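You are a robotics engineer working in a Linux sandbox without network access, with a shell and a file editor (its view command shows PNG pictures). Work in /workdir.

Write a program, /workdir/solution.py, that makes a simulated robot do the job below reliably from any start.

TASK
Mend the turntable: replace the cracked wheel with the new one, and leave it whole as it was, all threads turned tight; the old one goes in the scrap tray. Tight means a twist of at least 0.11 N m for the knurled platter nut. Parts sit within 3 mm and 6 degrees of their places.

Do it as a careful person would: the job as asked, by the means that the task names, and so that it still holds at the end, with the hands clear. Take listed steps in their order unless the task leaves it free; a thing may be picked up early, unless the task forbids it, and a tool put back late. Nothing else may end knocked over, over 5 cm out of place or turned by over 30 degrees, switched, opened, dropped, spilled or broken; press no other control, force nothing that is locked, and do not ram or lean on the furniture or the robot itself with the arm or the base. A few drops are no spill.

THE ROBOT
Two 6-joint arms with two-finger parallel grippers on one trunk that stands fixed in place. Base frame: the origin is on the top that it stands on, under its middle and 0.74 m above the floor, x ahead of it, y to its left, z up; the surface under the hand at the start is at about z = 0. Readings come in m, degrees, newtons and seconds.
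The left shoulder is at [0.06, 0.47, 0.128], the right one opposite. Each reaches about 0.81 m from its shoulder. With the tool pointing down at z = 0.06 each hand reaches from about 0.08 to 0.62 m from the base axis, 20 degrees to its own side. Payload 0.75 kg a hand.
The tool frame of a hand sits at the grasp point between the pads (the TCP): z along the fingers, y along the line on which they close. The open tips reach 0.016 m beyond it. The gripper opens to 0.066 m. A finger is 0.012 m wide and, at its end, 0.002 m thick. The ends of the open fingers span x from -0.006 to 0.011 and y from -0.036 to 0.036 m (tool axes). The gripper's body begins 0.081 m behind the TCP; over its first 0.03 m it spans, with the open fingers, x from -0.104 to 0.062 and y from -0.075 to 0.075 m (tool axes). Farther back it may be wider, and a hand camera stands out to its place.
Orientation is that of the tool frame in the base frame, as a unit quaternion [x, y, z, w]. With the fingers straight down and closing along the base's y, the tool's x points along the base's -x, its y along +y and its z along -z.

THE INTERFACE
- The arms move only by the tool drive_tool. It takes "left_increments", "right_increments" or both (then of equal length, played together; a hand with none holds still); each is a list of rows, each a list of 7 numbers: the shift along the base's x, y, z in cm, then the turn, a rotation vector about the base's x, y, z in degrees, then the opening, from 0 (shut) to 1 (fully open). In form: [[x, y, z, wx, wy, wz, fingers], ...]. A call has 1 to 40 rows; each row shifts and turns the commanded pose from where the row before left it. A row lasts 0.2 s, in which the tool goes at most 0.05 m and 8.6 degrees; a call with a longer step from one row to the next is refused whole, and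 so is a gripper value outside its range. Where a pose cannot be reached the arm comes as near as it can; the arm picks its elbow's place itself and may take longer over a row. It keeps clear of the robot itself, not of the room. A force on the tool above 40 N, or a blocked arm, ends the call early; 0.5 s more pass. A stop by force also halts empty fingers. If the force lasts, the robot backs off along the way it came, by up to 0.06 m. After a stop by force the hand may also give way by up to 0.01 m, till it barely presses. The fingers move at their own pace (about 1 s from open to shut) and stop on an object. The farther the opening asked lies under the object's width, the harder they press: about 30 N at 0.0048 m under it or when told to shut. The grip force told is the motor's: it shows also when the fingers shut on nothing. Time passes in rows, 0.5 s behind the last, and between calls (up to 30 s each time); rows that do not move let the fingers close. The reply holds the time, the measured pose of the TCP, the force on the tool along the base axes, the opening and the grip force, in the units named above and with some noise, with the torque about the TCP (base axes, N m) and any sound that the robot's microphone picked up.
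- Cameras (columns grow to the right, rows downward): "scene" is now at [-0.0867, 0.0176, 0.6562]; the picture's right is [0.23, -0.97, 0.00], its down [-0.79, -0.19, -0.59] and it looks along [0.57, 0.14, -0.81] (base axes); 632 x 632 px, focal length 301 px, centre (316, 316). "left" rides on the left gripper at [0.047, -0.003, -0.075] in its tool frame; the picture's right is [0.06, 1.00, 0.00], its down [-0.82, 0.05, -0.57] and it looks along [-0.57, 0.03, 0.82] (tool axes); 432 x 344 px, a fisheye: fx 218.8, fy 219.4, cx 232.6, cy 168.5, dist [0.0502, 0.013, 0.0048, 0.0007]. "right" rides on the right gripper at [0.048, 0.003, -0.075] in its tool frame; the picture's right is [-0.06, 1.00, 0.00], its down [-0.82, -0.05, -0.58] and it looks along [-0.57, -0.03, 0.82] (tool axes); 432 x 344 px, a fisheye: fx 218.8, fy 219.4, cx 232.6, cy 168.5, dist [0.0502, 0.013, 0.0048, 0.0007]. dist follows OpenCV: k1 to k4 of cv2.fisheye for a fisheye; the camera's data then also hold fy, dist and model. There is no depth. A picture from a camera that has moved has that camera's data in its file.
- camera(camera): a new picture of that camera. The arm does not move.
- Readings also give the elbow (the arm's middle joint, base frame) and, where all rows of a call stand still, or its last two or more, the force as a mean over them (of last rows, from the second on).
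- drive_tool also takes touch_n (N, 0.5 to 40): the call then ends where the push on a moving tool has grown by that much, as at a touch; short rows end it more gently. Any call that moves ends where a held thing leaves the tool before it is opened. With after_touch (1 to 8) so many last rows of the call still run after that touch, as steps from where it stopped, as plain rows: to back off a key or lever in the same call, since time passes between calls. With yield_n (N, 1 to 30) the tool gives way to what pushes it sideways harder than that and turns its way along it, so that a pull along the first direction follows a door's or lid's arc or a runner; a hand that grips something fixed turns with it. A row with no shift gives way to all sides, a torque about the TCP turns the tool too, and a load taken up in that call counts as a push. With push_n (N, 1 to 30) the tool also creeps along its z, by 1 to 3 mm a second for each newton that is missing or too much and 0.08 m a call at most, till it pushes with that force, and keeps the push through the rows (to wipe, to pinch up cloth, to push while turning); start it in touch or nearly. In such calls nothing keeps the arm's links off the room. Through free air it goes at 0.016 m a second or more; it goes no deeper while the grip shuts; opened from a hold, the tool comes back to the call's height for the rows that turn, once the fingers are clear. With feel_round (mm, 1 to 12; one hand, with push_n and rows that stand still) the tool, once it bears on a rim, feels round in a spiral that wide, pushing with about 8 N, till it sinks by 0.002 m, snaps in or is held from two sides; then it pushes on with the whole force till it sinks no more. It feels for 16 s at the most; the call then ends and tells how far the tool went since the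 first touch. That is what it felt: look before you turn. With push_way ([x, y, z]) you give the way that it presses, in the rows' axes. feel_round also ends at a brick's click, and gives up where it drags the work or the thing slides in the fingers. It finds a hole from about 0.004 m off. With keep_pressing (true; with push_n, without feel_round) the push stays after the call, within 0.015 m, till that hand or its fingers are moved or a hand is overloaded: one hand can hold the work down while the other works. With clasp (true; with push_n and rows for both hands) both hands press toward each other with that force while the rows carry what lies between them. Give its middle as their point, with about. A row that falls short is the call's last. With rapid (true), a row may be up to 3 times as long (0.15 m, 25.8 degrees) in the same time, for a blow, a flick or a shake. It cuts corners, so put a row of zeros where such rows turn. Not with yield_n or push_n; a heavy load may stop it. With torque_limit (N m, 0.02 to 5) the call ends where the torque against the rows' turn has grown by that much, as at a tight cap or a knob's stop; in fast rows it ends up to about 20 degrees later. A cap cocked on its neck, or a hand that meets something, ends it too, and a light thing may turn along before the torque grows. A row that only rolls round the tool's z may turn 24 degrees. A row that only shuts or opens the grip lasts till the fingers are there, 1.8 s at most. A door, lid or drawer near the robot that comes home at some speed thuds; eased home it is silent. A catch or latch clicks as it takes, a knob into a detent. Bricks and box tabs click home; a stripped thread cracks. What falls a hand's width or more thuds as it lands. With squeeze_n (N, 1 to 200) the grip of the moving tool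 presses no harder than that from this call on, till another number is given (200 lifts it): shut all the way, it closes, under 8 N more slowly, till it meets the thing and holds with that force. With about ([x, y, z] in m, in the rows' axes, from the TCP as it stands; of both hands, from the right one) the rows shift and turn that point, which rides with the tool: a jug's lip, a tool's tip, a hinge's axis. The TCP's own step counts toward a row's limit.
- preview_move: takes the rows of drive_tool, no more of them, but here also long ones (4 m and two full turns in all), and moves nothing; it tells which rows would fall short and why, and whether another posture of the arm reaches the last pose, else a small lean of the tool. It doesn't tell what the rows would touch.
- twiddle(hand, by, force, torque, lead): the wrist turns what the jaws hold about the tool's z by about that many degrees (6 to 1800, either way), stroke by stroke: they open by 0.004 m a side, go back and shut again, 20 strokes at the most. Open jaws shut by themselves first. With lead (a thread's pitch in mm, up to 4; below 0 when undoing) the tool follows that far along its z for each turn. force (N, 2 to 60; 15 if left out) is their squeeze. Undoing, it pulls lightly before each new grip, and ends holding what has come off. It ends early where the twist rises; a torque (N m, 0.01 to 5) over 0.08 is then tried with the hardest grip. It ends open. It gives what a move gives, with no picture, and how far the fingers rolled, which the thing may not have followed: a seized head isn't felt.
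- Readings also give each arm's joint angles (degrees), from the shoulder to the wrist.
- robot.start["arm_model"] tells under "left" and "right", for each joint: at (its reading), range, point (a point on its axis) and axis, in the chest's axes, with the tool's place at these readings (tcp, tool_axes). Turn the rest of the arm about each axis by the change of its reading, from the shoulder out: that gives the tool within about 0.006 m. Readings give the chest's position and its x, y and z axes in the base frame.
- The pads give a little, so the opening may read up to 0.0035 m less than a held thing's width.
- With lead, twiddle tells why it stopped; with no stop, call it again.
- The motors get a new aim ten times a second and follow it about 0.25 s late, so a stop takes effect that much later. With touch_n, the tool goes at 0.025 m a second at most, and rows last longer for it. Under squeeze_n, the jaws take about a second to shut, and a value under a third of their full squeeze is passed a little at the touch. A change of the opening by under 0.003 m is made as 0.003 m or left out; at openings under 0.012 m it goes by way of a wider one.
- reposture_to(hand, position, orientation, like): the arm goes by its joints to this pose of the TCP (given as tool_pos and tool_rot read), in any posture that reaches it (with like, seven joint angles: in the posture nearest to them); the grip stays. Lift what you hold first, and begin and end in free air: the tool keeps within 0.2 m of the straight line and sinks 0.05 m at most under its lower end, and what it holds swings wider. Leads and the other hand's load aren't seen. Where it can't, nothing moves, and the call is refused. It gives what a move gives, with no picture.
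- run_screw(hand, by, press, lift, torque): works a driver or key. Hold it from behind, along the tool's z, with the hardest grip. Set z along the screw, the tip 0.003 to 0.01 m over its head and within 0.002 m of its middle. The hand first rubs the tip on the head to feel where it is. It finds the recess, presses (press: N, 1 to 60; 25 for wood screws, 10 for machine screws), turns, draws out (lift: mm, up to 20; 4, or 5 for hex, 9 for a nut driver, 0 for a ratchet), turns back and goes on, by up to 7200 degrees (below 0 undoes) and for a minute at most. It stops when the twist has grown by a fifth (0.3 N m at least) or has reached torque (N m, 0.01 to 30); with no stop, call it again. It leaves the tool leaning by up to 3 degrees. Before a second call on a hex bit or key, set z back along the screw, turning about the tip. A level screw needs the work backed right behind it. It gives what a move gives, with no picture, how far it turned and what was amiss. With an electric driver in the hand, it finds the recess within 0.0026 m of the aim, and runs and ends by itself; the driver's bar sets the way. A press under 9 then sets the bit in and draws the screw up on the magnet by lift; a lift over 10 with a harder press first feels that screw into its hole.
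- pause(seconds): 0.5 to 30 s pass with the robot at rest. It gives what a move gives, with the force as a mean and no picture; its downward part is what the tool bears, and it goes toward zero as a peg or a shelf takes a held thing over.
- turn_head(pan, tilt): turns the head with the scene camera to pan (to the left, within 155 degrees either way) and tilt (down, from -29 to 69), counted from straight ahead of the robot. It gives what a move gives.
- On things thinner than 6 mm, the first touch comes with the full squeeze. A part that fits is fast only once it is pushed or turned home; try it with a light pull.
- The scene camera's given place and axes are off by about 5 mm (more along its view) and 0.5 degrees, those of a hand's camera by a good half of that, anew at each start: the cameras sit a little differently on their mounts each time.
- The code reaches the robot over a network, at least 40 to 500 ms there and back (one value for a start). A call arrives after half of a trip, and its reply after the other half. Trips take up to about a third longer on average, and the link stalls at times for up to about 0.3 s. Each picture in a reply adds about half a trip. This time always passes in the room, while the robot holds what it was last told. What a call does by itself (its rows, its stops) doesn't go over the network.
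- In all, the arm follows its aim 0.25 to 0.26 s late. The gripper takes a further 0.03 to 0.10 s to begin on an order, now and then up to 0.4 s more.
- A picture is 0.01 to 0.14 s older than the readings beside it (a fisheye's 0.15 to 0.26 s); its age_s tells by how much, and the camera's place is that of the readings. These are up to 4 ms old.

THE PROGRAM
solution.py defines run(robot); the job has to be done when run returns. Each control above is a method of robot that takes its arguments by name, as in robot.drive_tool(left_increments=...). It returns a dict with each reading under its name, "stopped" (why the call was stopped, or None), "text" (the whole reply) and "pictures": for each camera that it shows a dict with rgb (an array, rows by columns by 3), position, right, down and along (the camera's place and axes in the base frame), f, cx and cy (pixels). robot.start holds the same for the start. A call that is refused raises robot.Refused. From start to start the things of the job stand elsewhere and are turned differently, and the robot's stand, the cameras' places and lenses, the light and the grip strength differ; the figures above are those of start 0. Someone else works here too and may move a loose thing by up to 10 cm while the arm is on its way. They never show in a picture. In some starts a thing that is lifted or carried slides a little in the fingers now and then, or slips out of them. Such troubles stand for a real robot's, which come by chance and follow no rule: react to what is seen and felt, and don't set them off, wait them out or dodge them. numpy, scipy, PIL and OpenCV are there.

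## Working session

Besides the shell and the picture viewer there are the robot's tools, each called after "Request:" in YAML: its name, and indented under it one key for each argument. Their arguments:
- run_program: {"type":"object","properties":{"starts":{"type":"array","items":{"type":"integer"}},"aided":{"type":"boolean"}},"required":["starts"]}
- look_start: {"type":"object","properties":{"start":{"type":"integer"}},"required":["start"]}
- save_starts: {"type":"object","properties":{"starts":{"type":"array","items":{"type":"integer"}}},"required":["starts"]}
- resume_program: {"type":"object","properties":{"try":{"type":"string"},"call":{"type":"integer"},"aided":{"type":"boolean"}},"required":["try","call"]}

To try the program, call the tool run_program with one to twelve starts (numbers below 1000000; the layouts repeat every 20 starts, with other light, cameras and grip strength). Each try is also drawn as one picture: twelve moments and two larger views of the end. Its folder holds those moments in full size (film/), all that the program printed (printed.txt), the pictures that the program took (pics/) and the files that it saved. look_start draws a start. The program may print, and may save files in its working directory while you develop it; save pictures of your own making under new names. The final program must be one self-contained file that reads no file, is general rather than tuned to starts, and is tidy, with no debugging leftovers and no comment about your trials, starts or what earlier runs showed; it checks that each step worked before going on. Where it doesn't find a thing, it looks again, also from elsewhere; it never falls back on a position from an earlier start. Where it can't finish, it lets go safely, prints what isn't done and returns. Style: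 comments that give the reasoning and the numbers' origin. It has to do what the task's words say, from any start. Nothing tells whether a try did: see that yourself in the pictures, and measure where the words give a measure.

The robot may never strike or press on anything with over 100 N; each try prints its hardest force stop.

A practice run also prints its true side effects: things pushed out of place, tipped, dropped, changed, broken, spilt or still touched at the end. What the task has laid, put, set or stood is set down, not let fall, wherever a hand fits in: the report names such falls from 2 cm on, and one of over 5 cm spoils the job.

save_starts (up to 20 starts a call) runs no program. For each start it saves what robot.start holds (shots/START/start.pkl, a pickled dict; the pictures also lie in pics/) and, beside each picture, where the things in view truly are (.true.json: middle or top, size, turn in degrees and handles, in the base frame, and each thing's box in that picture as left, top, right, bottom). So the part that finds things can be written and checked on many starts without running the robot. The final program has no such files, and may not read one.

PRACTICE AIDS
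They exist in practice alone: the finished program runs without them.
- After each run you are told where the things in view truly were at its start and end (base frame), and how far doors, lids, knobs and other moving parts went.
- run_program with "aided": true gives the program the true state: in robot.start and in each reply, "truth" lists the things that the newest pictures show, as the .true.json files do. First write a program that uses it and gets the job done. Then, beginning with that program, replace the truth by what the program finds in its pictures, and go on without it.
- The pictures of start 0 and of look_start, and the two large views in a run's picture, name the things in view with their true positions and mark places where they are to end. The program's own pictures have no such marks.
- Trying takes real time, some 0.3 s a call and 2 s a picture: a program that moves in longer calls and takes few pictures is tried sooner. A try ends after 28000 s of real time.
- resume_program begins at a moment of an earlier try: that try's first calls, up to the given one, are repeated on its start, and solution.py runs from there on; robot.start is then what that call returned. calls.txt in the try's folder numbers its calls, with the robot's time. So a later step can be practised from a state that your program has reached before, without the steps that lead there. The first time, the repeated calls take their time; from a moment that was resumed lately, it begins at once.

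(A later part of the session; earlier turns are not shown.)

View /workdir/pics/z0.png

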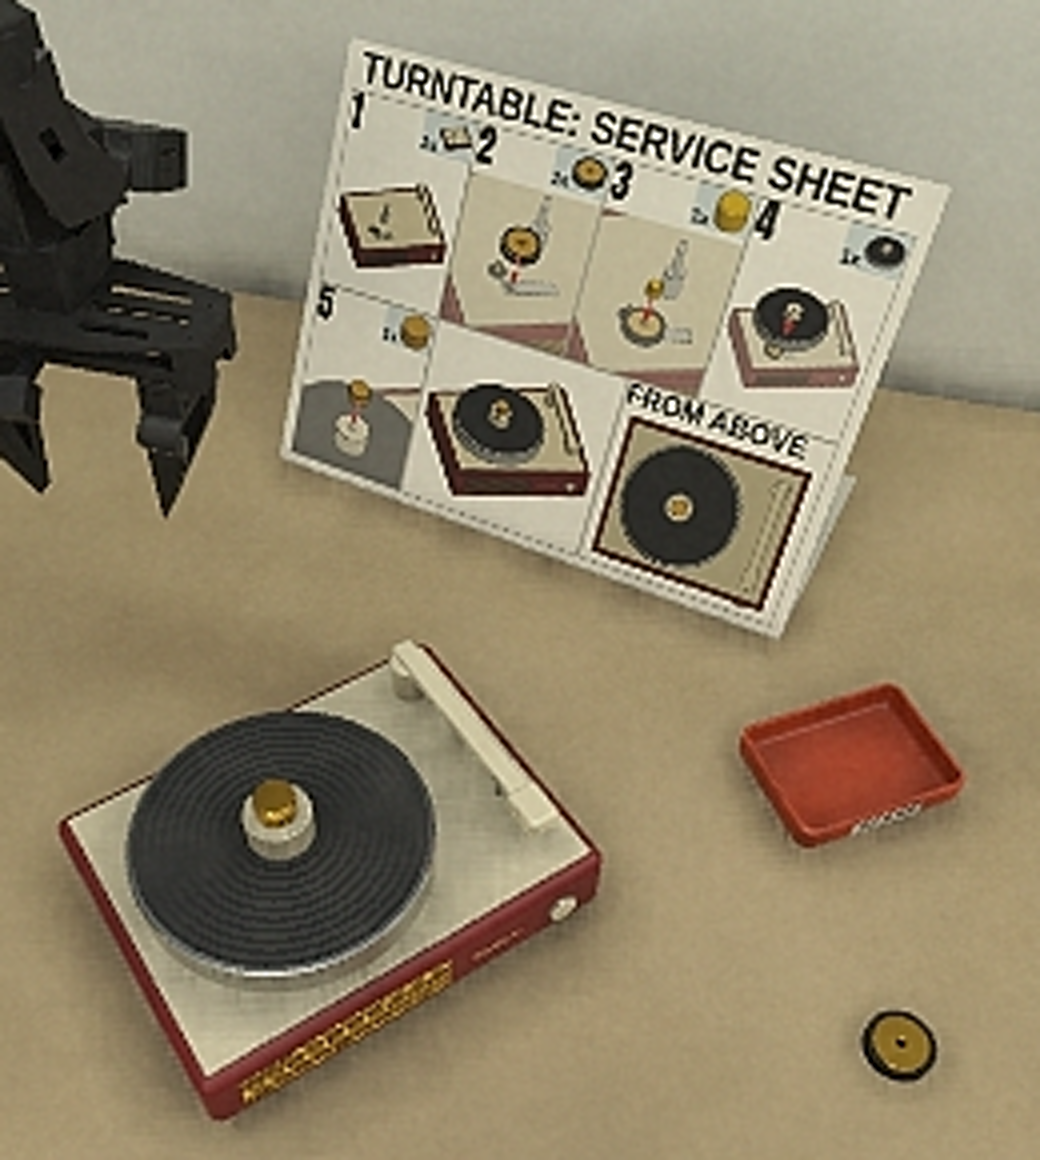

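View /workdir/pics/all0.png

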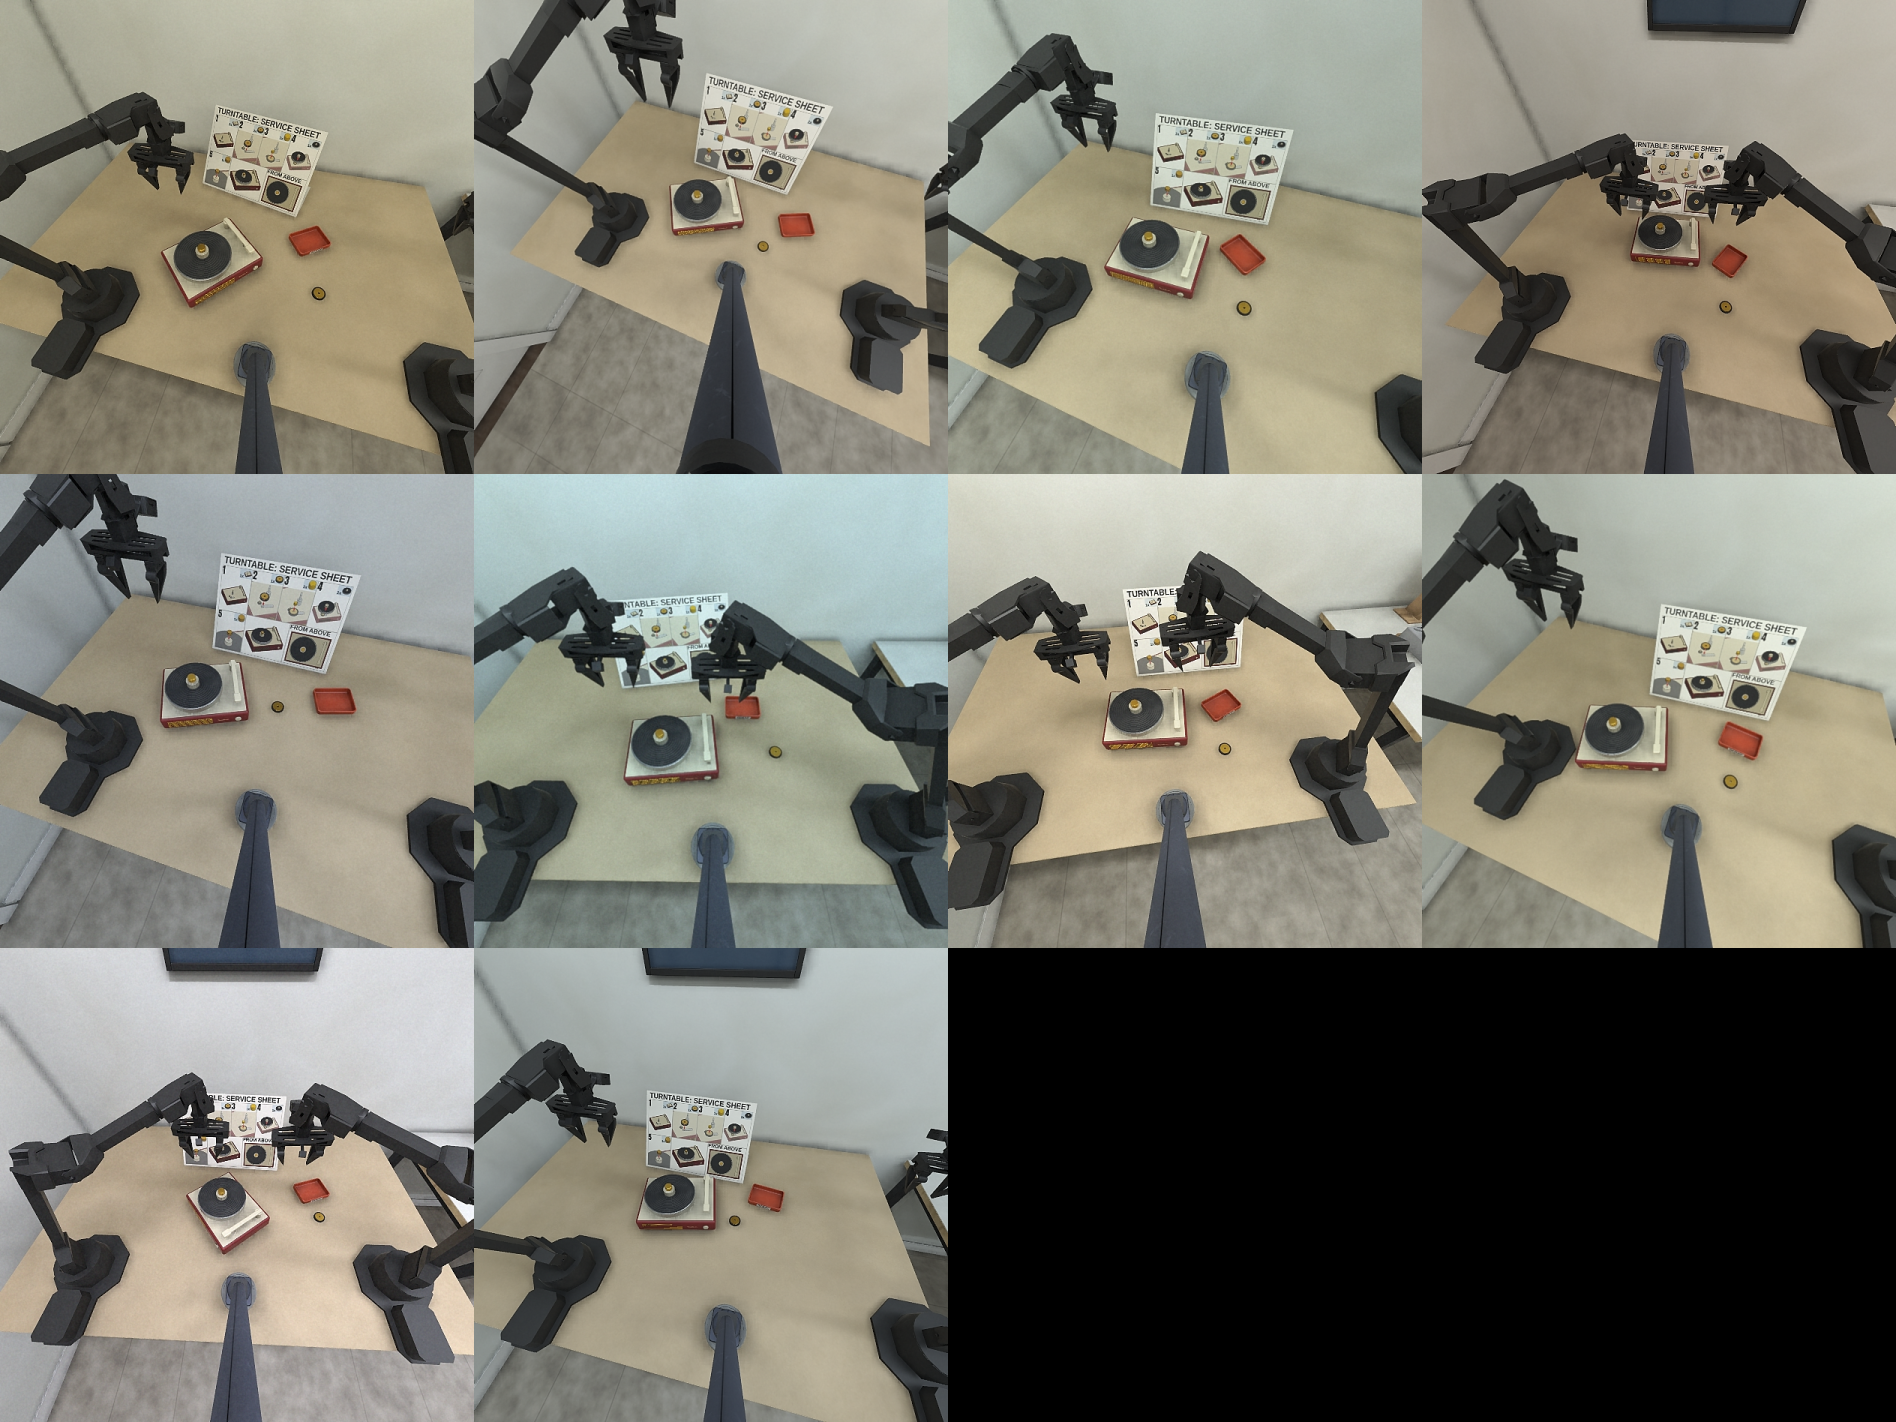

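View /workdir/pics/all1.png

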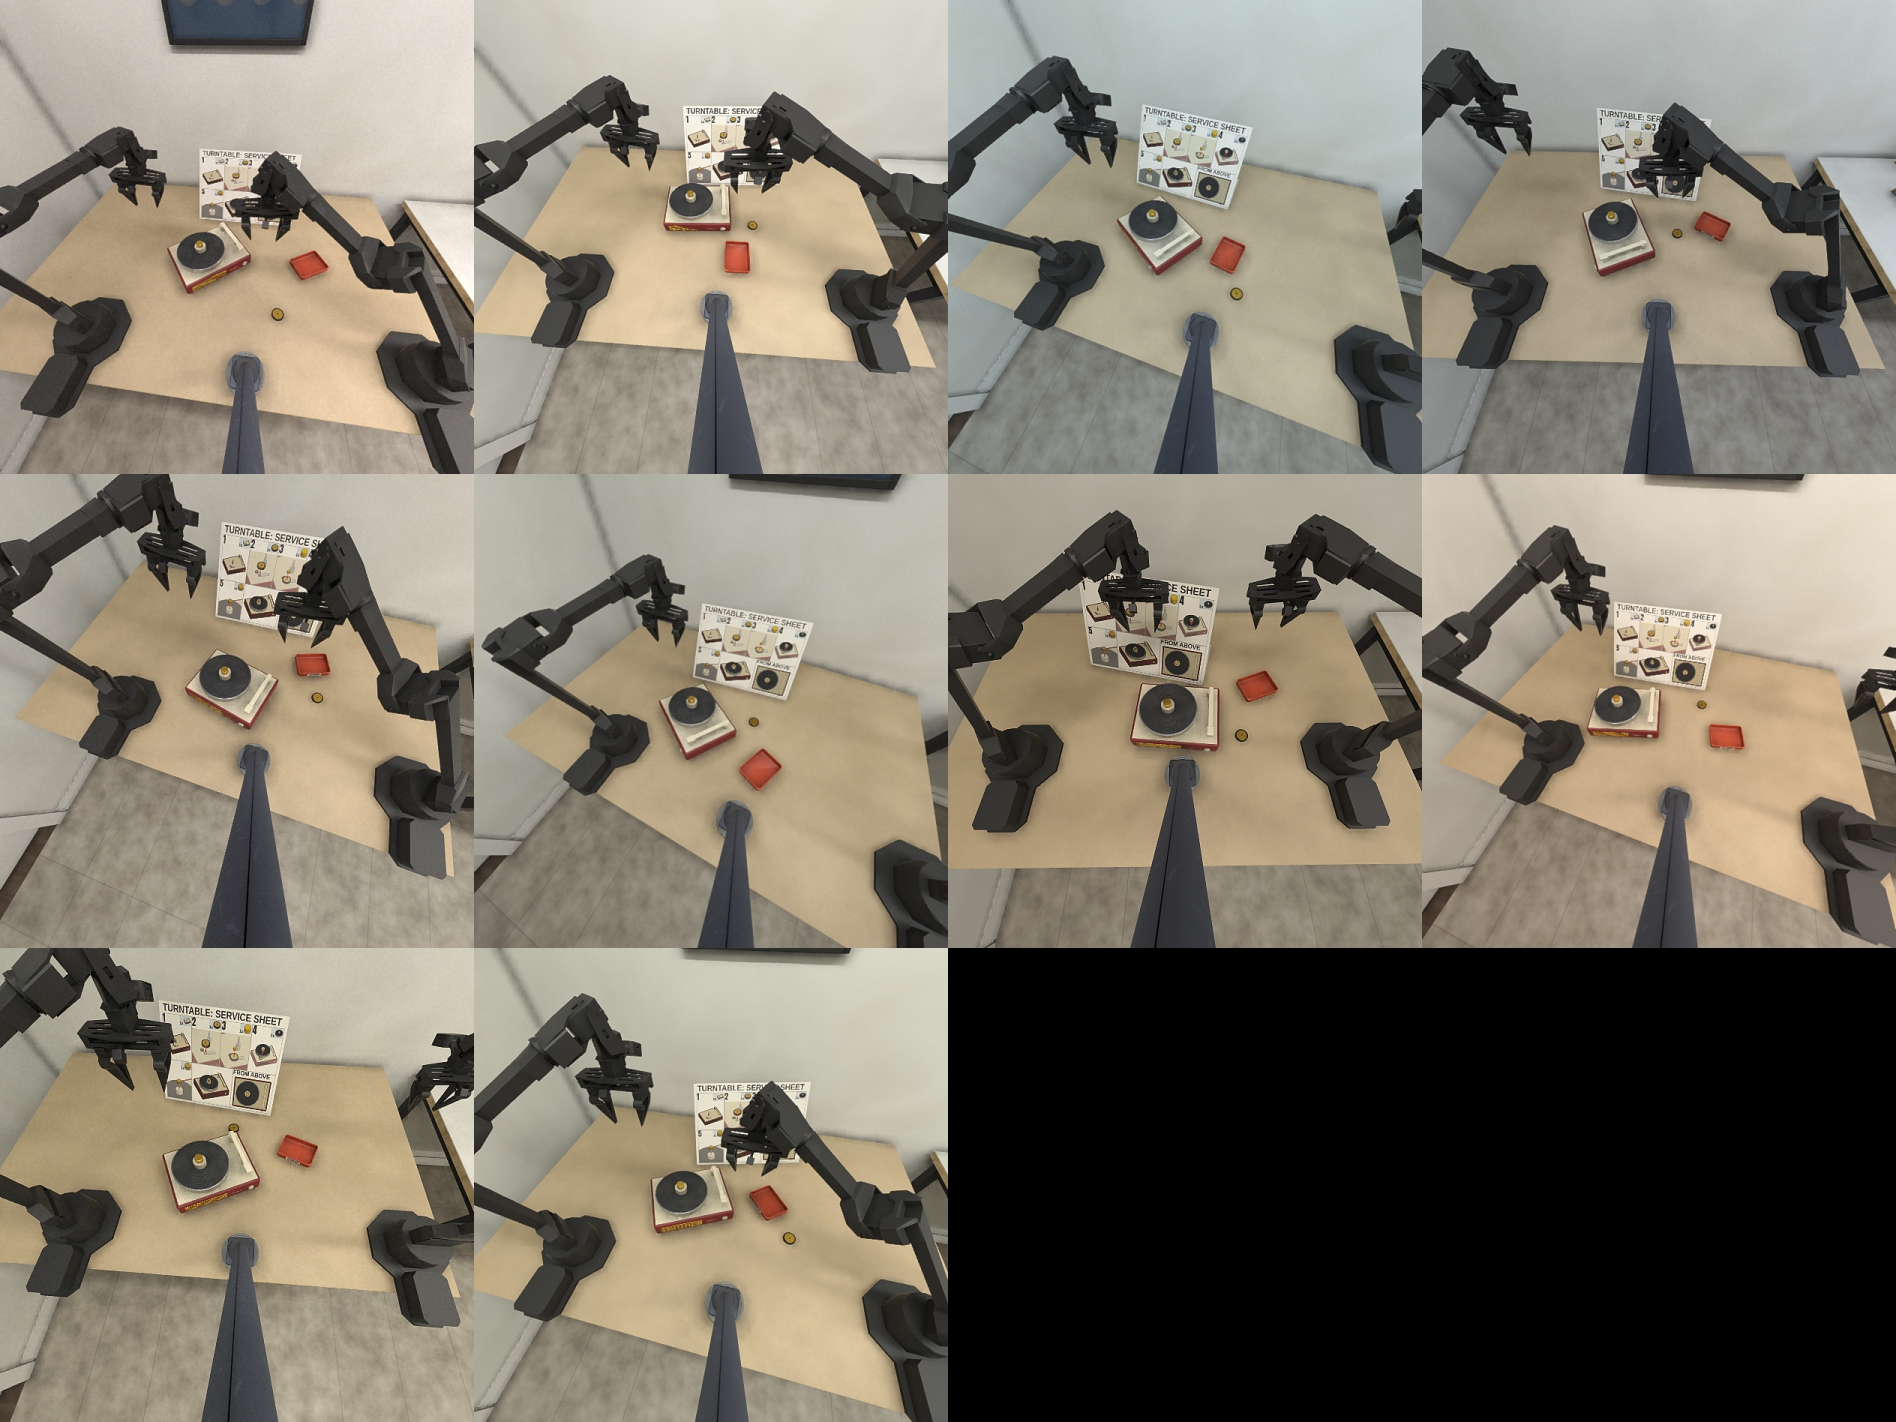

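```bash
mkdir -p /workdir/dev; cd /workdir; cat > dev/base.py <<'EOF'
import numpy as np, cv2, json, time, pickle
from scipy.spatial.transform import Rotation as Rot

def down(yaw=0.0, pitch=0.0):
    return Rot.from_euler('z', yaw, degrees=True) * Rot.from_euler('y', -pitch, degrees=True) * Rot.from_quat([0, 1, 0, 0])

class Arm:
    def __init__(s, robot, side):
        s.robot, s.side = robot, side
        s.r = robot.start
        s.cp = s.pos.copy(); s.cr = s.rot; s.g = 1.0
    @property
    def pos(s): return np.array(s.r[s.side + '_tool_pos'])
    @property
    def rot(s): return Rot.from_quat(s.r[s.side + '_tool_rot'])
    def show(s, tag=''):
        r = s.r; k = s.side
        print(f"{tag} t={r['time']} pos={r[k+'_tool_pos']} cmd-pos={np.round((s.cp-s.pos)*1000,1)} drot={np.round((s.cr*s.rot.inv()).as_rotvec(degrees=True),1)} F={r[k+'_force']} T={r[k+'_torque']} w={r[k+'_grip_width']} gf={r[k+'_grip_force']} q={r[k+'_joint angles']} stop={r['stopped']}")
    def go(s, p=None, R=None, g=None, step=0.03, astep=8.0, still=0, **kw):
        p = s.cp if p is None else np.array(p, float)
        R = s.cr if R is None else R
        if g is not None: s.g = g
        d = p - s.cp; w = (R * s.cr.inv()).as_rotvec(degrees=True)
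        n = max(1, int(np.ceil(max(np.linalg.norm(d) / step, np.linalg.norm(w) / astep))))
        rows = [list(d * 100 / n) + list(w / n) + [s.g]] * n + [[0] * 6 + [s.g]] * still
        rows = [[float(x) for x in r] for r in rows]
        for i in range(0, len(rows), 40):
            s.r = s.robot.drive_tool(**{s.side + '_increments': rows[i:i + 40]}, **kw)
        s.cp, s.cr = p, R
        return s.r
EOF
cat dev/base.py > solution.py; cat >> solution.py <<'EOF'

def run(robot):
    print(robot.start.keys())
    print(robot.start.get('truth'))
    L = Arm(robot, 'left')
    L.show('start')
    L.go([0.40, 0.20, 0.25], down(-14, 30)); L.show('a')
    print(L.r['text']); print(L.r['pictures'].keys())
    r = robot.camera(camera='left'); print(r['text']); print(r.keys())
    L.go([0.52, 0.24, 0.2], down(-14, 30)); L.show('b')
    robot.camera(camera='left')
    L.go([0.52, 0.15, 0.2], down(-14, 30)); L.show('b')
    robot.camera(camera='left')
    L.go([0.52, 0.15, 0.2], down(-14, 50)); L.show('b')
    robot.camera(camera='left')
    L.go([0.54, 0.15, 0.25], down(-14, 40)); L.show('b')
    robot.camera(camera='left')
    L.go([0.3, 0.25, 0.25], down(0, 0)); L.show('b')
    L.go([0.24, 0.206, 0.2], down(0, 0)); L.show('b')
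    robot.camera(camera='left')
    L.go([0.24, 0.206, 0.16], down(0, 0)); L.show('b')
    robot.camera(camera='left')
    L.go(still=3); L.show('still')
    for i in range(5):
        L.go(L.cp + [0.001, 0, 0]); L.show('+1x')
    for i in range(8):
        L.go(L.cp - [0.001, 0, 0]); L.show('-1x')
    for i in range(5):
        L.go(L.cp + [0, 0.001, 0]); L.show('+1y')
    for i in range(8):
        L.go(L.cp - [0, 0.001, 0]); L.show('-1y')
    for i in range(8):
        L.go(L.cp + [0, 0, 0.001]); L.show('+1z')
    L.go(g=0.4, still=4); L.show('g')
    r=robot.camera(camera='left')
    L.go(g=0.0, still=4); L.show('g')
    r=robot.camera(camera='left')
    print(r.get('truth'))
    r=robot.camera(camera='scene')
EOF
```

```text
(no output)
```

Request:
run_program:
  starts: [0]
  aided: true

```text
start 0: the program ran to its end; ended at 60 s after 55 calls; force stops 0; side effects: none; picture: runs/002_start0/film.png
truly, at the start (base frame, m): turntable case middle [0.259, 0.189, 0.057], turned -43.0 degrees; new wheel middle [0.234, -0.153, 0.004], turned 145.0 degrees; platter middle [0.24, 0.206, 0.084], turned -43.0 degrees; knurled platter nut middle [0.24, 0.206, 0.113], turned -43.0 degrees; scrap tray top [0.419, -0.113, 0.004], turned -56.0 degrees; scrap tray middle [0.419, -0.113, 0.011], turned -56.0 degrees; service leaflet middle [0.666, 0.122, 0.133], turned -104.0 degrees
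truly, at the end (base frame, m): turntable case middle [0.259, 0.189, 0.057], turned -43.0 degrees; new wheel middle [0.234, -0.153, 0.004], turned 145.0 degrees; platter middle [0.24, 0.206, 0.084], turned -43.0 degrees; knurled platter nut middle [0.24, 0.206, 0.113], turned -43.0 degrees; scrap tray top [0.419, -0.113, 0.004], turned -56.0 degrees; scrap tray middle [0.419, -0.113, 0.011], turned -56.0 degrees; service leaflet middle [0.666, 0.122, 0.133], turned -104.0 degrees
 0.2059, 0.1617] cmd-pos=[ 1.1 -2.9  1.3] drot=[0.  0.1 0. ] F=[-2.8, 5.3, -2.4] T=[-0.24, -0.1, 0.03] w=0.066 gf=0.0 q=[56.4, -6.4, 0.0, 110.1, 0.0, 76.3, 56.4] stop=None
+1z t=49.9 pos=[0.2351, 0.2054, 0.163] cmd-pos=[ 1.9 -2.4  1. ] drot=[-0.1  0.   0. ] F=[-2.2, 5.1, -2.2] T=[-0.21, -0.05, 0.0] w=0.066 gf=0.0 q=[56.5, -6.4, 0.0, 109.9, 0.0, 76.6, 56.5] stop=None
+1z t=50.9 pos=[0.2351, 0.2054, 0.163] cmd-pos=[ 1.9 -2.4  2. ] drot=[-0.1  0.   0. ] F=[-2.6, 3.6, -2.9] T=[-0.19, -0.1, 0.01] w=0.066 gf=0.1 q=[56.5, -6.4, 0.0, 109.9, 0.0, 76.6, 56.5] stop=None
+1z t=52.0 pos=[0.2348, 0.2058, 0.1632] cmd-pos=[ 2.2 -2.8  2.8] drot=[-0.2 -0.1  0. ] F=[-2.2, 4.6, -3.6] T=[-0.17, -0.08, -0.04] w=0.066 gf=0.0 q=[56.5, -6.4, 0.0, 109.8, 0.0, 76.8, 56.5] stop=None
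+1z t=53.0 pos=[0.2348, 0.206, 0.1645] cmd-pos=[ 2.2 -3.   2.5] drot=[-0.3 -0.1  0. ] F=[-1.6, 2.6, -4.0] T=[-0.2, -0.1, 0.0] w=0.066 gf=0.1 q=[56.5, -6.4, 0.0, 109.6, 0.0, 77.2, 56.5] stop=None
+1z t=54.0 pos=[0.2351, 0.2055, 0.1652] cmd-pos=[ 1.9 -2.5  2.8] drot=[-0.3 -0.1  0. ] F=[-1.9, 3.4, -3.6] T=[-0.22, -0.1, 0.01] w=0.066 gf=0.0 q=[56.5, -6.4, 0.0, 109.4, 0.0, 77.2, 56.5] stop=None
g t=56.5 pos=[0.235, 0.2057, 0.1656] cmd-pos=[ 2.  -2.7  2.4] drot=[-0.3 -0.1  0. ] F=[-2.8, 3.3, -3.9] T=[-0.24, -0.06, 0.02] w=0.026 gf=0.1 q=[56.5, -6.4, 0.0, 109.3, 0.0, 77.4, 56.5] stop=None
g t=59.3 pos=[0.235, 0.2057, 0.1656] cmd-pos=[ 2.  -2.7  2.4] drot=[-0.3 -0.1  0. ] F=[-1.9, 1.9, -2.8] T=[-0.18, -0.06, 0.03] w=0.0 gf=23.2 q=[56.5, -6.4, 0.0, 109.3, 0.0, 77.4, 56.5] stop=None
[{'name': 'turntable case', 'centre': [0.259, 0.189, 0.057], 'size': [0.26, 0.2, 0.114], 'yaw': -43.0, 'tilt': 0, 'foot_top_z': [0.0, 0.114]}, {'name': 'new wheel', 'centre': [0.234, -0.153, 0.004], 'size': [0.04, 0.04, 0.008], 'yaw': 145.0, 'tilt': 0, 'foot_top_z': [0.0, 0.008]}, {'name': 'platter', 'centre': [0.24, 0.206, 0.084], 'size': [0.172, 0.172, 0.043], 'yaw': -43.0, 'tilt': 0, 'foot_top_z': [0.062, 0.105]}, {'name': 'knurled platter nut', 'centre': [0.24, 0.206, 0.113], 'size': [0.024, 0.024, 0.014], 'yaw': -43.0, 'tilt': 0, 'foot_top_z': [0.106, 0.12]}, {'name': 'scrap tray', 'top': [0.419, -0.113, 0.004], 'size': [0.108, 0.078], 'yaw': -56.0}, {'name': 'scrap tray', 'centre': [0.419, -0.113, 0.011], 'size': [0.12, 0.09, 0.022], 'yaw': -56.0, 'tilt': 0, 'foot_top_z': [0.0, 0.022]}, {'name': 'service leaflet', 'centre': [0.666, 0.122, 0.133], 'size': [0.42, 0.193, 0.265], 'yaw': -104.0, 'tilt': 0, 'foot_top_z': [0.0, 0.265]}]
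```

```bash
cd /workdir; ls runs/002_start0 runs/002_start0/pics; cut -c1-330 runs/002_start0/printed.txt | head -90; head -20 runs/002_start0/calls.txt | cut -c1-200
```

```text
runs/002_start0:
calls.txt
film
film.png
pics
printed.txt
solution.py

runs/002_start0/pics:
000_left.json
000_left.png
000_right.json
000_right.png
000_scene.json
000_scene.png
002_left.json
002_left.png
004_left.json
004_left.png
007_left.json
007_left.png
009_left.json
009_left.png
011_left.json
011_left.png
015_left.json
015_left.png
017_left.json
017_left.png
062_left.json
062_left.png
064_left.json
064_left.png
065_scene.json
065_scene.png
dict_keys(['stopped', 'text', 'time', 'left_tool_pos', 'left_tool_rot', 'left_force', 'left_torque', 'left_grip_width', 'left_grip_force', 'left_joint angles', 'left_elbow', 'right_tool_pos', 'right_tool_rot', 'right_force', 'right_torque', 'right_grip_width', 'right_grip_force', 'right_joint angles', 'right_elbow', 'chest posit
[{'name': 'turntable case', 'centre': [0.259, 0.189, 0.057], 'size': [0.26, 0.2, 0.114], 'yaw': -43.0, 'tilt': 0, 'foot_top_z': [0.0, 0.114]}, {'name': 'new wheel', 'centre': [0.234, -0.153, 0.004], 'size': [0.04, 0.04, 0.008], 'yaw': 145.0, 'tilt': 0, 'foot_top_z': [0.0, 0.008]}, {'name': 'platter', 'centre': [0.24, 0.206, 0.08
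start t=0.0 pos=[0.3278, 0.3104, 0.2473] cmd-pos=[0. 0. 0.] drot=[0. 0. 0.] F=[-0.4, -0.1, -0.8] T=[0.04, 0.0, 0.01] w=0.066 gf=0.1 q=[30.9, -8.4, 0.0, 95.8, -0.1, 93.4, 30.7] stop=None
a t=1.8 pos=[0.3974, 0.2018, 0.2478] cmd-pos=[ 2.6 -1.8  2.2] drot=[-0.3 -0.7 -0.2] F=[-3.8, 4.2, -1.9] T=[0.07, 0.22, 0.09] w=0.066 gf=0.0 q=[45.4, -2.7, 0.0, 94.3, -16.6, 64.0, 35.5] stop=None
time: 1.8
left_tool_pos: [0.3974, 0.2018, 0.2478]
left_tool_rot: [0.117, 0.961, -0.029, 0.251]
left_force: [-3.8, 4.2, -1.9]
left_torque: [0.07, 0.22, 0.09]
left_grip_width: 0.066
left_grip_force: 0.0
left_joint angles: [45.4, -2.7, 0.0, 94.3, -16.6, 64.0, 35.5]
left_elbow: [0.092, 0.4378, 0.4301]
right_tool_pos: [0.3951, -0.4702, 0.2027]
right_tool_rot: [0.0, 1.0, 0.0, -0.008]
right_force: [1.9, 0.2, 1.3]
right_torque: [-0.07, 0.04, -0.01]
right_grip_width: 0.066
right_grip_force: 0.0
right_joint angles: [0.0, -3.8, 0.0, 99.3, 0.0, 85.4, -0.1]
right_elbow: [0.1001, -0.4698, 0.4309]
left joints allow a turn about the tool's z of: [210.0, -140.0]
chest position: [0.0002, 0.0001, 0.1279]
chest axes: [[1.0, 0.0, 0.0], [0.0, 1.0, 0.0], [0.0, 0.0, 1.0]]
head pan, tilt: [13.6, 53.9]
dict_keys([])
taken
dict_keys(['stopped', 'text', 'taken', 'truth', 'pictures'])
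b t=4.3 pos=[0.5162, 0.2433, 0.1949] cmd-pos=[ 3.8 -3.3  5.1] drot=[-0.1 -0.8  0.2] F=[-6.0, 4.0, -0.8] T=[0.2, 0.12, 0.02] w=0.066 gf=0.1 q=[29.3, 11.4, 0.0, 86.4, -9.0, 54.2, 18.6] stop=None
b t=6.2 pos=[0.5167, 0.1501, 0.1944] cmd-pos=[ 3.3 -0.1  5.6] drot=[ 0.1 -0.6  0.4] F=[-6.7, 5.8, -3.0] T=[-0.17, -0.1, -0.05] w=0.066 gf=0.1 q=[39.2, 21.9, 0.0, 71.2, -13.4, 60.4, 28.6] stop=None
b t=8.4 pos=[0.5222, 0.1502, 0.1857] cmd-pos=[-2.2 -0.2 14.3] drot=[-0.6 -1.  -0.3] F=[7.2, -6.3, -0.4] T=[0.07, 0.11, 0.17] w=0.066 gf=0.0 q=[42.1, 15.5, 0.0, 90.8, -39.0, 35.0, 52.8] stop=None
b t=10.1 pos=[0.5395, 0.1505, 0.2437] cmd-pos=[ 0.5 -0.5  6.3] drot=[-0.  -0.2  0.1] F=[-6.6, 6.8, -4.0] T=[-0.04, -0.12, -0.03] w=0.066 gf=0.0 q=[39.0, 19.8, 0.0, 68.9, -19.1, 55.7, 30.6] stop=None
b t=13.3 pos=[0.3029, 0.2466, 0.2478] cmd-pos=[-2.9  3.4  2.2] drot=[-0.2  0.1  0. ] F=[5.6, -5.4, 2.9] T=[-0.12, -0.25, -0.01] w=0.066 gf=0.2 q=[42.7, -5.5, 0.0, 92.6, -0.2, 93.0, 42.7] stop=None
b t=14.7 pos=[0.2405, 0.2059, 0.1989] cmd-pos=[-0.5  0.1  1.1] drot=[-0.3 -0.2  0.1] F=[3.5, -4.9, 1.8] T=[0.09, 0.11, -0.04] w=0.066 gf=0.0 q=[55.7, -6.8, 0.0, 103.4, -0.1, 83.9, 55.6] stop=None
b t=16.4 pos=[0.2389, 0.2067, 0.1629] cmd-pos=[ 1.1 -0.7 -2.9] drot=[0.3 0.3 0. ] F=[0.5, -1.0, 2.5] T=[0.14, 0.16, -0.01] w=0.066 gf=0.0 q=[55.9, -6.5, 0.0, 110.1, 0.0, 76.0, 55.8] stop=None
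still t=18.5 pos=[0.2389, 0.2067, 0.1625] cmd-pos=[ 1.1 -0.7 -2.5] drot=[0.5 0.3 0. ] F=[0.7, -0.5, 3.0] T=[0.16, 0.18, 0.02] w=0.066 gf=0.1 q=[55.9, -6.5, 0.0, 110.1, 0.0, 75.9, 55.8] stop=None
+1x t=19.6 pos=[0.2388, 0.2065, 0.162] cmd-pos=[ 2.2 -0.5 -2. ] drot=[0.3 0.3 0. ] F=[-0.8, 0.0, 2.7] T=[0.07, 0.1, 0.0] w=0.066 gf=0.0 q=[55.9, -6.4, 0.0, 110.1, 0.0, 75.9, 55.8] stop=None
+1x t=20.6 pos=[0.2388, 0.2065, 0.1618] cmd-pos=[ 3.2 -0.5 -1.8] drot=[0.3 0.3 0. ] F=[-0.3, 1.3, 0.9] T=[-0.02, 0.07, -0.01] w=0.066 gf=0.0 q=[55.9, -6.4, 0.0, 110.1, 0.0, 75.9, 55.8] stop=None
+1x t=21.7 pos=[0.24, 0.207, 0.1611] cmd-pos=[ 3.  -1.  -1.1] drot=[0.2 0.2 0. ] F=[-1.0, 2.0, 0.4] T=[0.03, 0.09, -0.03] w=0.066 gf=0.0 q=[55.7, -6.3, 0.0, 110.1, 0.0, 75.9, 55.6] stop=None
+1x t=22.7 pos=[0.241, 0.2079, 0.1603] cmd-pos=[ 3.  -1.9 -0.3] drot=[0.1 0.1 0. ] F=[-2.8, 3.5, -0.6] T=[-0.09, 0.01, 0.04] w=0.066 gf=0.2 q=[55.4, -6.1, 0.0, 110.1, 0.0, 75.9, 55.4] stop=None
+1x t=23.8 pos=[0.2416, 0.2082, 0.1605] cmd-pos=[ 3.4 -2.2 -0.5] drot=[0.1 0.1 0. ] F=[-2.0, 2.2, -1.6] T=[-0.09, 0.01, 0.0] w=0.066 gf=0.0 q=[55.3, -6.1, 0.0, 110.1, 0.0, 75.9, 55.2] stop=None
-1x t=24.8 pos=[0.2416, 0.2081, 0.16] cmd-pos=[ 2.4 -2.1  0. ] drot=[0.  0.1 0. ] F=[-1.4, 3.5, -1.8] T=[-0.04, -0.01, -0.02] w=0.066 gf=0.1 q=[55.3, -6.0, 0.0, 110.1, 0.0, 75.9, 55.2] stop=None
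-1x t=25.9 pos=[0.2416, 0.2081, 0.16] cmd-pos=[ 1.4 -2.1  0. ] drot=[0.  0.1 0. ] F=[-2.4, 3.7, -2.0] T=[-0.08, -0.02, -0.03] w=0.066 gf=0.1 q=[55.3, -6.0, 0.0, 110.1, 0.0, 75.9, 55.2] stop=None
-1x t=26.9 pos=[0.2412, 0.2079, 0.16] cmd-pos=[ 0.8 -1.9  0. ] drot=[0.  0.1 0. ] F=[-0.8, 1.8, 0.0] T=[-0.09, 0.02, 0.01] w=0.066 gf=0.0 q=[55.4, -6.0, 0.0, 110.1, 0.0, 75.9, 55.4] stop=None
-1x t=28.0 pos=[0.2403, 0.2075, 0.16] cmd-pos=[ 0.7 -1.5  0. ] drot=[0.  0.1 0. ] F=[0.3, 1.0, -1.1] T=[-0.14, -0.03, -0.01] w=0.066 gf=0.1 q=[55.6, -6.0, 0.0, 110.1, 0.0, 75.9, 55.6] stop=None
-1x t=29.0 pos=[0.2394, 0.2066, 0.16] cmd-pos=[ 0.6 -0.6  0. ] drot=[0.  0.1 0. ] F=[1.0, 0.4, 0.5] T=[0.03, 0.06, -0.03] w=0.066 gf=0.2 q=[55.8, -6.0, 0.0, 110.1, 0.0, 75.9, 55.8] stop=None
-1x t=30.0 pos=[0.2387, 0.206, 0.1601] cmd-pos=[ 0.3  0.  -0.1] drot=[0.  0.1 0. ] F=[1.7, -1.3, 1.0] T=[-0.12, -0.04, 0.04] w=0.066 gf=0.0 q=[55.9, -6.1, 0.0, 110.1, 0.0, 75.9, 55.9] stop=None
-1x t=31.1 pos=[0.2382, 0.2059, 0.1597] cmd-pos=[-0.2  0.1  0.3] drot=[0.  0.1 0. ] F=[1.8, -1.6, 0.3] T=[-0.14, -0.01, -0.02] w=0.066 gf=0.0 q=[56.1, -6.1, 0.0, 110.1, 0.0, 75.9, 56.1] stop=None
-1x t=32.2 pos=[0.2377, 0.2059, 0.1594] cmd-pos=[-0.7  0.1  0.6] drot=[-0.1  0.1  0. ] F=[3.3, -2.8, 2.2] T=[0.0, 0.09, -0.01] w=0.066 gf=0.1 q=[56.1, -6.1, 0.0, 110.2, 0.0, 75.9, 56.1] stop=None
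+1y t=33.2 pos=[0.2373, 0.2056, 0.1594] cmd-pos=[-0.3  1.4  0.6] drot=[-0.1  0.1  0. ] F=[2.4, -4.7, 0.4] T=[-0.1, 0.02, 0.0] w=0.066 gf=0.0 q=[56.2, -6.1, 0.0, 110.2, 0.0, 75.9, 56.2] stop=None
+1y t=34.3 pos=[0.2371, 0.2059, 0.159] cmd-pos=[-0.1  2.1  1. ] drot=[-0.1  0.   0. ] F=[3.0, -4.4, 0.2] T=[-0.06, -0.02, 0.0] w=0.066 gf=0.0 q=[56.2, -6.1, 0.0, 110.3, 0.0, 75.9, 56.2] stop=None
+1y t=35.3 pos=[0.2364, 0.2073, 0.1579] cmd-pos=[0.6 1.7 2.1] drot=[-0.5 -0.2  0. ] F=[3.2, -6.1, 0.4] T=[-0.02, 0.05, 0.01] w=0.066 gf=0.0 q=[56.2, -6.1, 0.0, 110.6, 0.0, 75.9, 56.2] stop=None
+1y t=36.4 pos=[0.2362, 0.2081, 0.1585] cmd-pos=[0.8 1.9 1.5] drot=[-0.2 -0.1  0. ] F=[4.2, -5.7, 0.4] T=[-0.08, 0.0, -0.01] w=0.066 gf=0.1 q=[56.1, -6.4, 0.0, 110.7, 0.0, 75.9, 56.1] stop=None
+1y t=37.4 pos=[0.2356, 0.2092, 0.1582] cmd-pos=[1.4 1.8 1.8] drot=[-0.2 -0.1  0. ] F=[3.8, -5.4, 0.4] T=[0.0, 0.06, 0.01] w=0.066 gf=0.1 q=[56.1, -6.5, 0.0, 111.0, 0.0, 75.9, 56.0] stop=None
-1y t=38.4 pos=[0.2356, 0.2093, 0.1582] cmd-pos=[1.4 0.7 1.8] drot=[-0.2 -0.1  0. ] F=[2.3, -3.6, 0.5] T=[-0.11, -0.04, 0.02] w=0.066 gf=0.1 q=[56.1, -6.5, 0.0, 111.0, 0.0, 75.9, 56.0] stop=None
-1y t=39.4 pos=[0.2356, 0.2093, 0.1582] cmd-pos=[ 1.4 -0.3  1.8] drot=[-0.3 -0.1  0. ] F=[0.1, -0.4, -1.6] T=[0.05, 0.04, 0.03] w=0.066 gf=0.1 q=[56.1, -6.5, 0.0, 111.0, 0.0, 75.9, 56.1] stop=None
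-1y t=40.5 pos=[0.2356, 0.2093, 0.1582] cmd-pos=[ 1.4 -1.3  1.8] drot=[-0.3 -0.1  0. ] F=[1.3, -0.6, -0.5] T=[0.05, 0.09, 0.01] w=0.066 gf=0.0 q=[56.1, -6.5, 0.0, 111.0, 0.0, 75.9, 56.1] stop=None
-1y t=41.5 pos=[0.2356, 0.2093, 0.1582] cmd-pos=[ 1.4 -2.3  1.8] drot=[-0.3 -0.1  0. ] F=[-0.7, 1.1, -1.0] T=[0.02, 0.06, -0.01] w=0.066 gf=0.1 q=[56.1, -6.5, 0.0, 111.0, 0.0, 75.9, 56.1] stop=None
-1y t=42.6 pos=[0.2356, 0.2093, 0.1582] cmd-pos=[ 1.4 -3.3  1.8] drot=[-0.3 -0.1  0. ] F=[-1.4, 2.3, -0.4] T=[0.01, 0.08, 0.0] w=0.066 gf=0.0 q=[56.1, -6.5, 0.0, 111.0, 0.0, 75.9, 56.1] stop=None
-1y t=43.6 pos=[0.2345, 0.2086, 0.158] cmd-pos=[ 2.5 -3.6  2. ] drot=[-0.3 -0.1  0. ] F=[-3.2, 3.9, -2.0] T=[-0.01, 0.08, 0.02] w=0.066 gf=0.0 q=[56.3, -6.5, 0.0, 111.0, 0.0, 75.9, 56.3] stop=None
-1y t=44.6 pos=[0.2347, 0.2072, 0.1587] cmd-pos=[ 2.3 -3.2  1.3] drot=[-0.2  0.   0. ] F=[-3.7, 4.9, -1.3] T=[-0.04, 0.02, -0.01] w=0.066 gf=0.1 q=[56.4, -6.4, 0.0, 110.7, 0.0, 75.9, 56.4] stop=None
-1y t=45.6 pos=[0.2353, 0.2064, 0.1595] cmd-pos=[ 1.7 -3.4  0.5] drot=[-0.1  0.   0. ] F=[-3.2, 5.3, -3.2] T=[-0.13, -0.05, 0.02] w=0.066 gf=0.2 q=[56.4, -6.4, 0.0, 110.5, 0.0, 75.9, 56.4] stop=None
+1z t=46.6 pos=[0.2353, 0.2064, 0.1596] cmd-pos=[ 1.7 -3.4  1.4] drot=[-0.1  0.   0. ] F=[-2.0, 5.4, -2.3] T=[-0.11, -0.03, 0.01] w=0.066 gf=0.1 q=[56.4, -6.4, 0.0, 110.5, 0.0, 75.9, 56.4] stop=None
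+1z t=47.8 pos=[0.2355, 0.2062, 0.1609] cmd-pos=[ 1.5 -3.2  1.1] drot=[-0.1  0.   0. ] F=[-3.5, 3.9, -2.6] T=[-0.22, -0.08, -0.03] w=0.066 gf=0.0 q=[56.4, -6.4, 0.0, 110.3, 0.0, 76.2, 56.4] stop=None
+1z t=48.9 pos=[0.2359, 0.2059, 0.1617] cmd-pos=[ 1.1 -2.9  1.3] drot=[0.  0.1 0. ] F=[-2.8, 5.3, -2.4] T=[-0.24, -0.1, 0.03] w=0.066 gf=0.0 q=[56.4, -6.4, 0.0, 110.1, 0.0, 76.3, 56.4] stop=None
+1z t=49.9 pos=[0.2351, 0.2054, 0.163] cmd-pos=[ 1.9 -2.4  1. ] drot=[-0.1  0.   0. ] F=[-2.2, 5.1, -2.2] T=[-0.21, -0.05, 0.0] w=0.066 gf=0.0 q=[56.5, -6.4, 0.0, 109.9, 0.0, 76.6, 56.5] stop=None
+1z t=50.9 pos=[0.2351, 0.2054, 0.163] cmd-pos=[ 1.9 -2.4  2. ] drot=[-0.1  0.   0. ] F=[-2.6, 3.6, -2.9] T=[-0.19, -0.1, 0.01] w=0.066 gf=0.1 q=[56.5, -6.4, 0.0, 109.9, 0.0, 76.6, 56.5] stop=None
+1z t=52.0 pos=[0.2348, 0.2058, 0.1632] cmd-pos=[ 2.2 -2.8  2.8] drot=[-0.2 -0.1  0. ] F=[-2.2, 4.6, -3.6] T=[-0.17, -0.08, -0.04] w=0.066 gf=0.0 q=[56.5, -6.4, 0.0, 109.8, 0.0, 76.8, 56.5] stop=None
+1z t=53.0 pos=[0.2348, 0.206, 0.1645] cmd-pos=[ 2.2 -3.   2.5] drot=[-0.3 -0.1  0. ] F=[-1.6, 2.6, -4.0] T=[-0.2, -0.1, 0.0] w=0.066 gf=0.1 q=[56.5, -6.4, 0.0, 109.6, 0.0, 77.2, 56.5] stop=None
+1z t=54.0 pos=[0.2351, 0.2055, 0.1652] cmd-pos=[ 1.9 -2.5  2.8] drot=[-0.3 -0.1  0. ] F=[-1.9, 3.4, -3.6] T=[-0.22, -0.1, 0.01] w=0.066 gf=0.0 q=[56.5, -6.4, 0.0, 109.4, 0.0, 77.2, 56.5] stop=None
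g t=56.5 pos=[0.235, 0.2057, 0.1656] cmd-pos=[ 2.  -2.7  2.4] drot=[-0.3 -0.1  0. ] F=[-2.8, 3.3, -3.9] T=[-0.24, -0.06, 0.02] w=0.026 gf=0.1 q=[56.5, -6.4, 0.0, 109.3, 0.0, 77.4, 56.5] stop=None
g t=59.3 pos=[0.235, 0.2057, 0.1656] cmd-pos=[ 2.  -2.7  2.4] drot=[-0.3 -0.1  0. ] F=[-1.9, 1.9, -2.8] T=[-0.18, -0.06, 0.03] w=0.0 gf=23.2 q=[56.5, -6.4, 0.0, 109.3, 0.0, 77.4, 56.5] stop=None
[{'name': 'turntable case', 'centre': [0.259, 0.189, 0.057], 'size': [0.26, 0.2, 0.114], 'yaw': -43.0, 'tilt': 0, 'foot_top_z': [0.0, 0.114]}, {'name': 'new wheel', 'centre': [0.234, -0.153, 0.004], 'size': [0.04, 0.04, 0.008], 'yaw': 145.0, 'tilt': 0, 'foot_top_z': [0.0, 0.008]}, {'name': 'platter', 'centre': [0.24, 0.206, 0.08
1 1.8 s drive_tool
2 2.1 s camera
3 4.3 s drive_tool
4 4.6 s camera
5 6.2 s drive_tool
6 6.5 s camera
7 8.4 s drive_tool
8 8.7 s camera
9 10.1 s drive_tool
10 10.4 s camera
11 13.3 s drive_tool
12 14.7 s drive_tool
13 15.0 s camera
14 16.4 s drive_tool
15 16.7 s camera
16 18.5 s drive_tool
17 19.6 s drive_tool
18 20.6 s drive_tool
19 21.7 s drive_tool
20 22.7 s drive_tool
```

```bash
cd /workdir; cat > dev/mont.py <<'EOF'
import sys, cv2, numpy as np, glob
def mont(files, out, cols=3, sc=1.5, rot=False, crop=None):
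    ims=[]
    for f in files:
        im=cv2.imread(f) if isinstance(f,str) else f
        if crop: im=im[crop[1]:crop[3],crop[0]:crop[2]]
        if rot: im=im[::-1,::-1]
        im=cv2.resize(im,None,fx=sc,fy=sc,interpolation=cv2.INTER_CUBIC)
        if isinstance(f,str): cv2.putText(im,f.split('/')[-1][:-4],(4,16),0,0.5,(0,255,0),1)
        ims.append(im)
    h=max(i.shape[0] for i in ims); w=max(i.shape[1] for i in ims)
    ims=[cv2.copyMakeBorder(i,0,h-i.shape[0],0,w-i.shape[1],0) for i in ims]
    while len(ims)%cols: ims.append(np.zeros_like(ims[0]))
    cv2.imwrite(out,np.vstack([np.hstack(ims[i:i+cols]) for i in range(0,len(ims),cols)]))
if __name__=='__main__':
    import argparse
    a=argparse.ArgumentParser(); a.add_argument('files',nargs='+'); a.add_argument('-o',default='/workdir/pics/m.png'); a.add_argument('-c',type=int,default=3); a.add_argument('-s',type=float,default=1.5); a.add_argument('-r',action='store_true'); a.add_argument('-k',type=int,nargs=4)
    a=a.parse_args(); mont(a.files,a.o,a.c,a.s,a.r,a.k)
EOF
P=runs/002_start0/pics; python3 dev/mont.py $P/004_left.png $P/007_left.png $P/009_left.png $P/011_left.png -c 2 -s 2 -r -o pics/m.png;  python3 dev/mont.py $P/015_left.png $P/017_left.png $P/062_left.png $P/064_left.png -c 2 -s 2 -o pics/m2.png
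```

```text
(no output)
```

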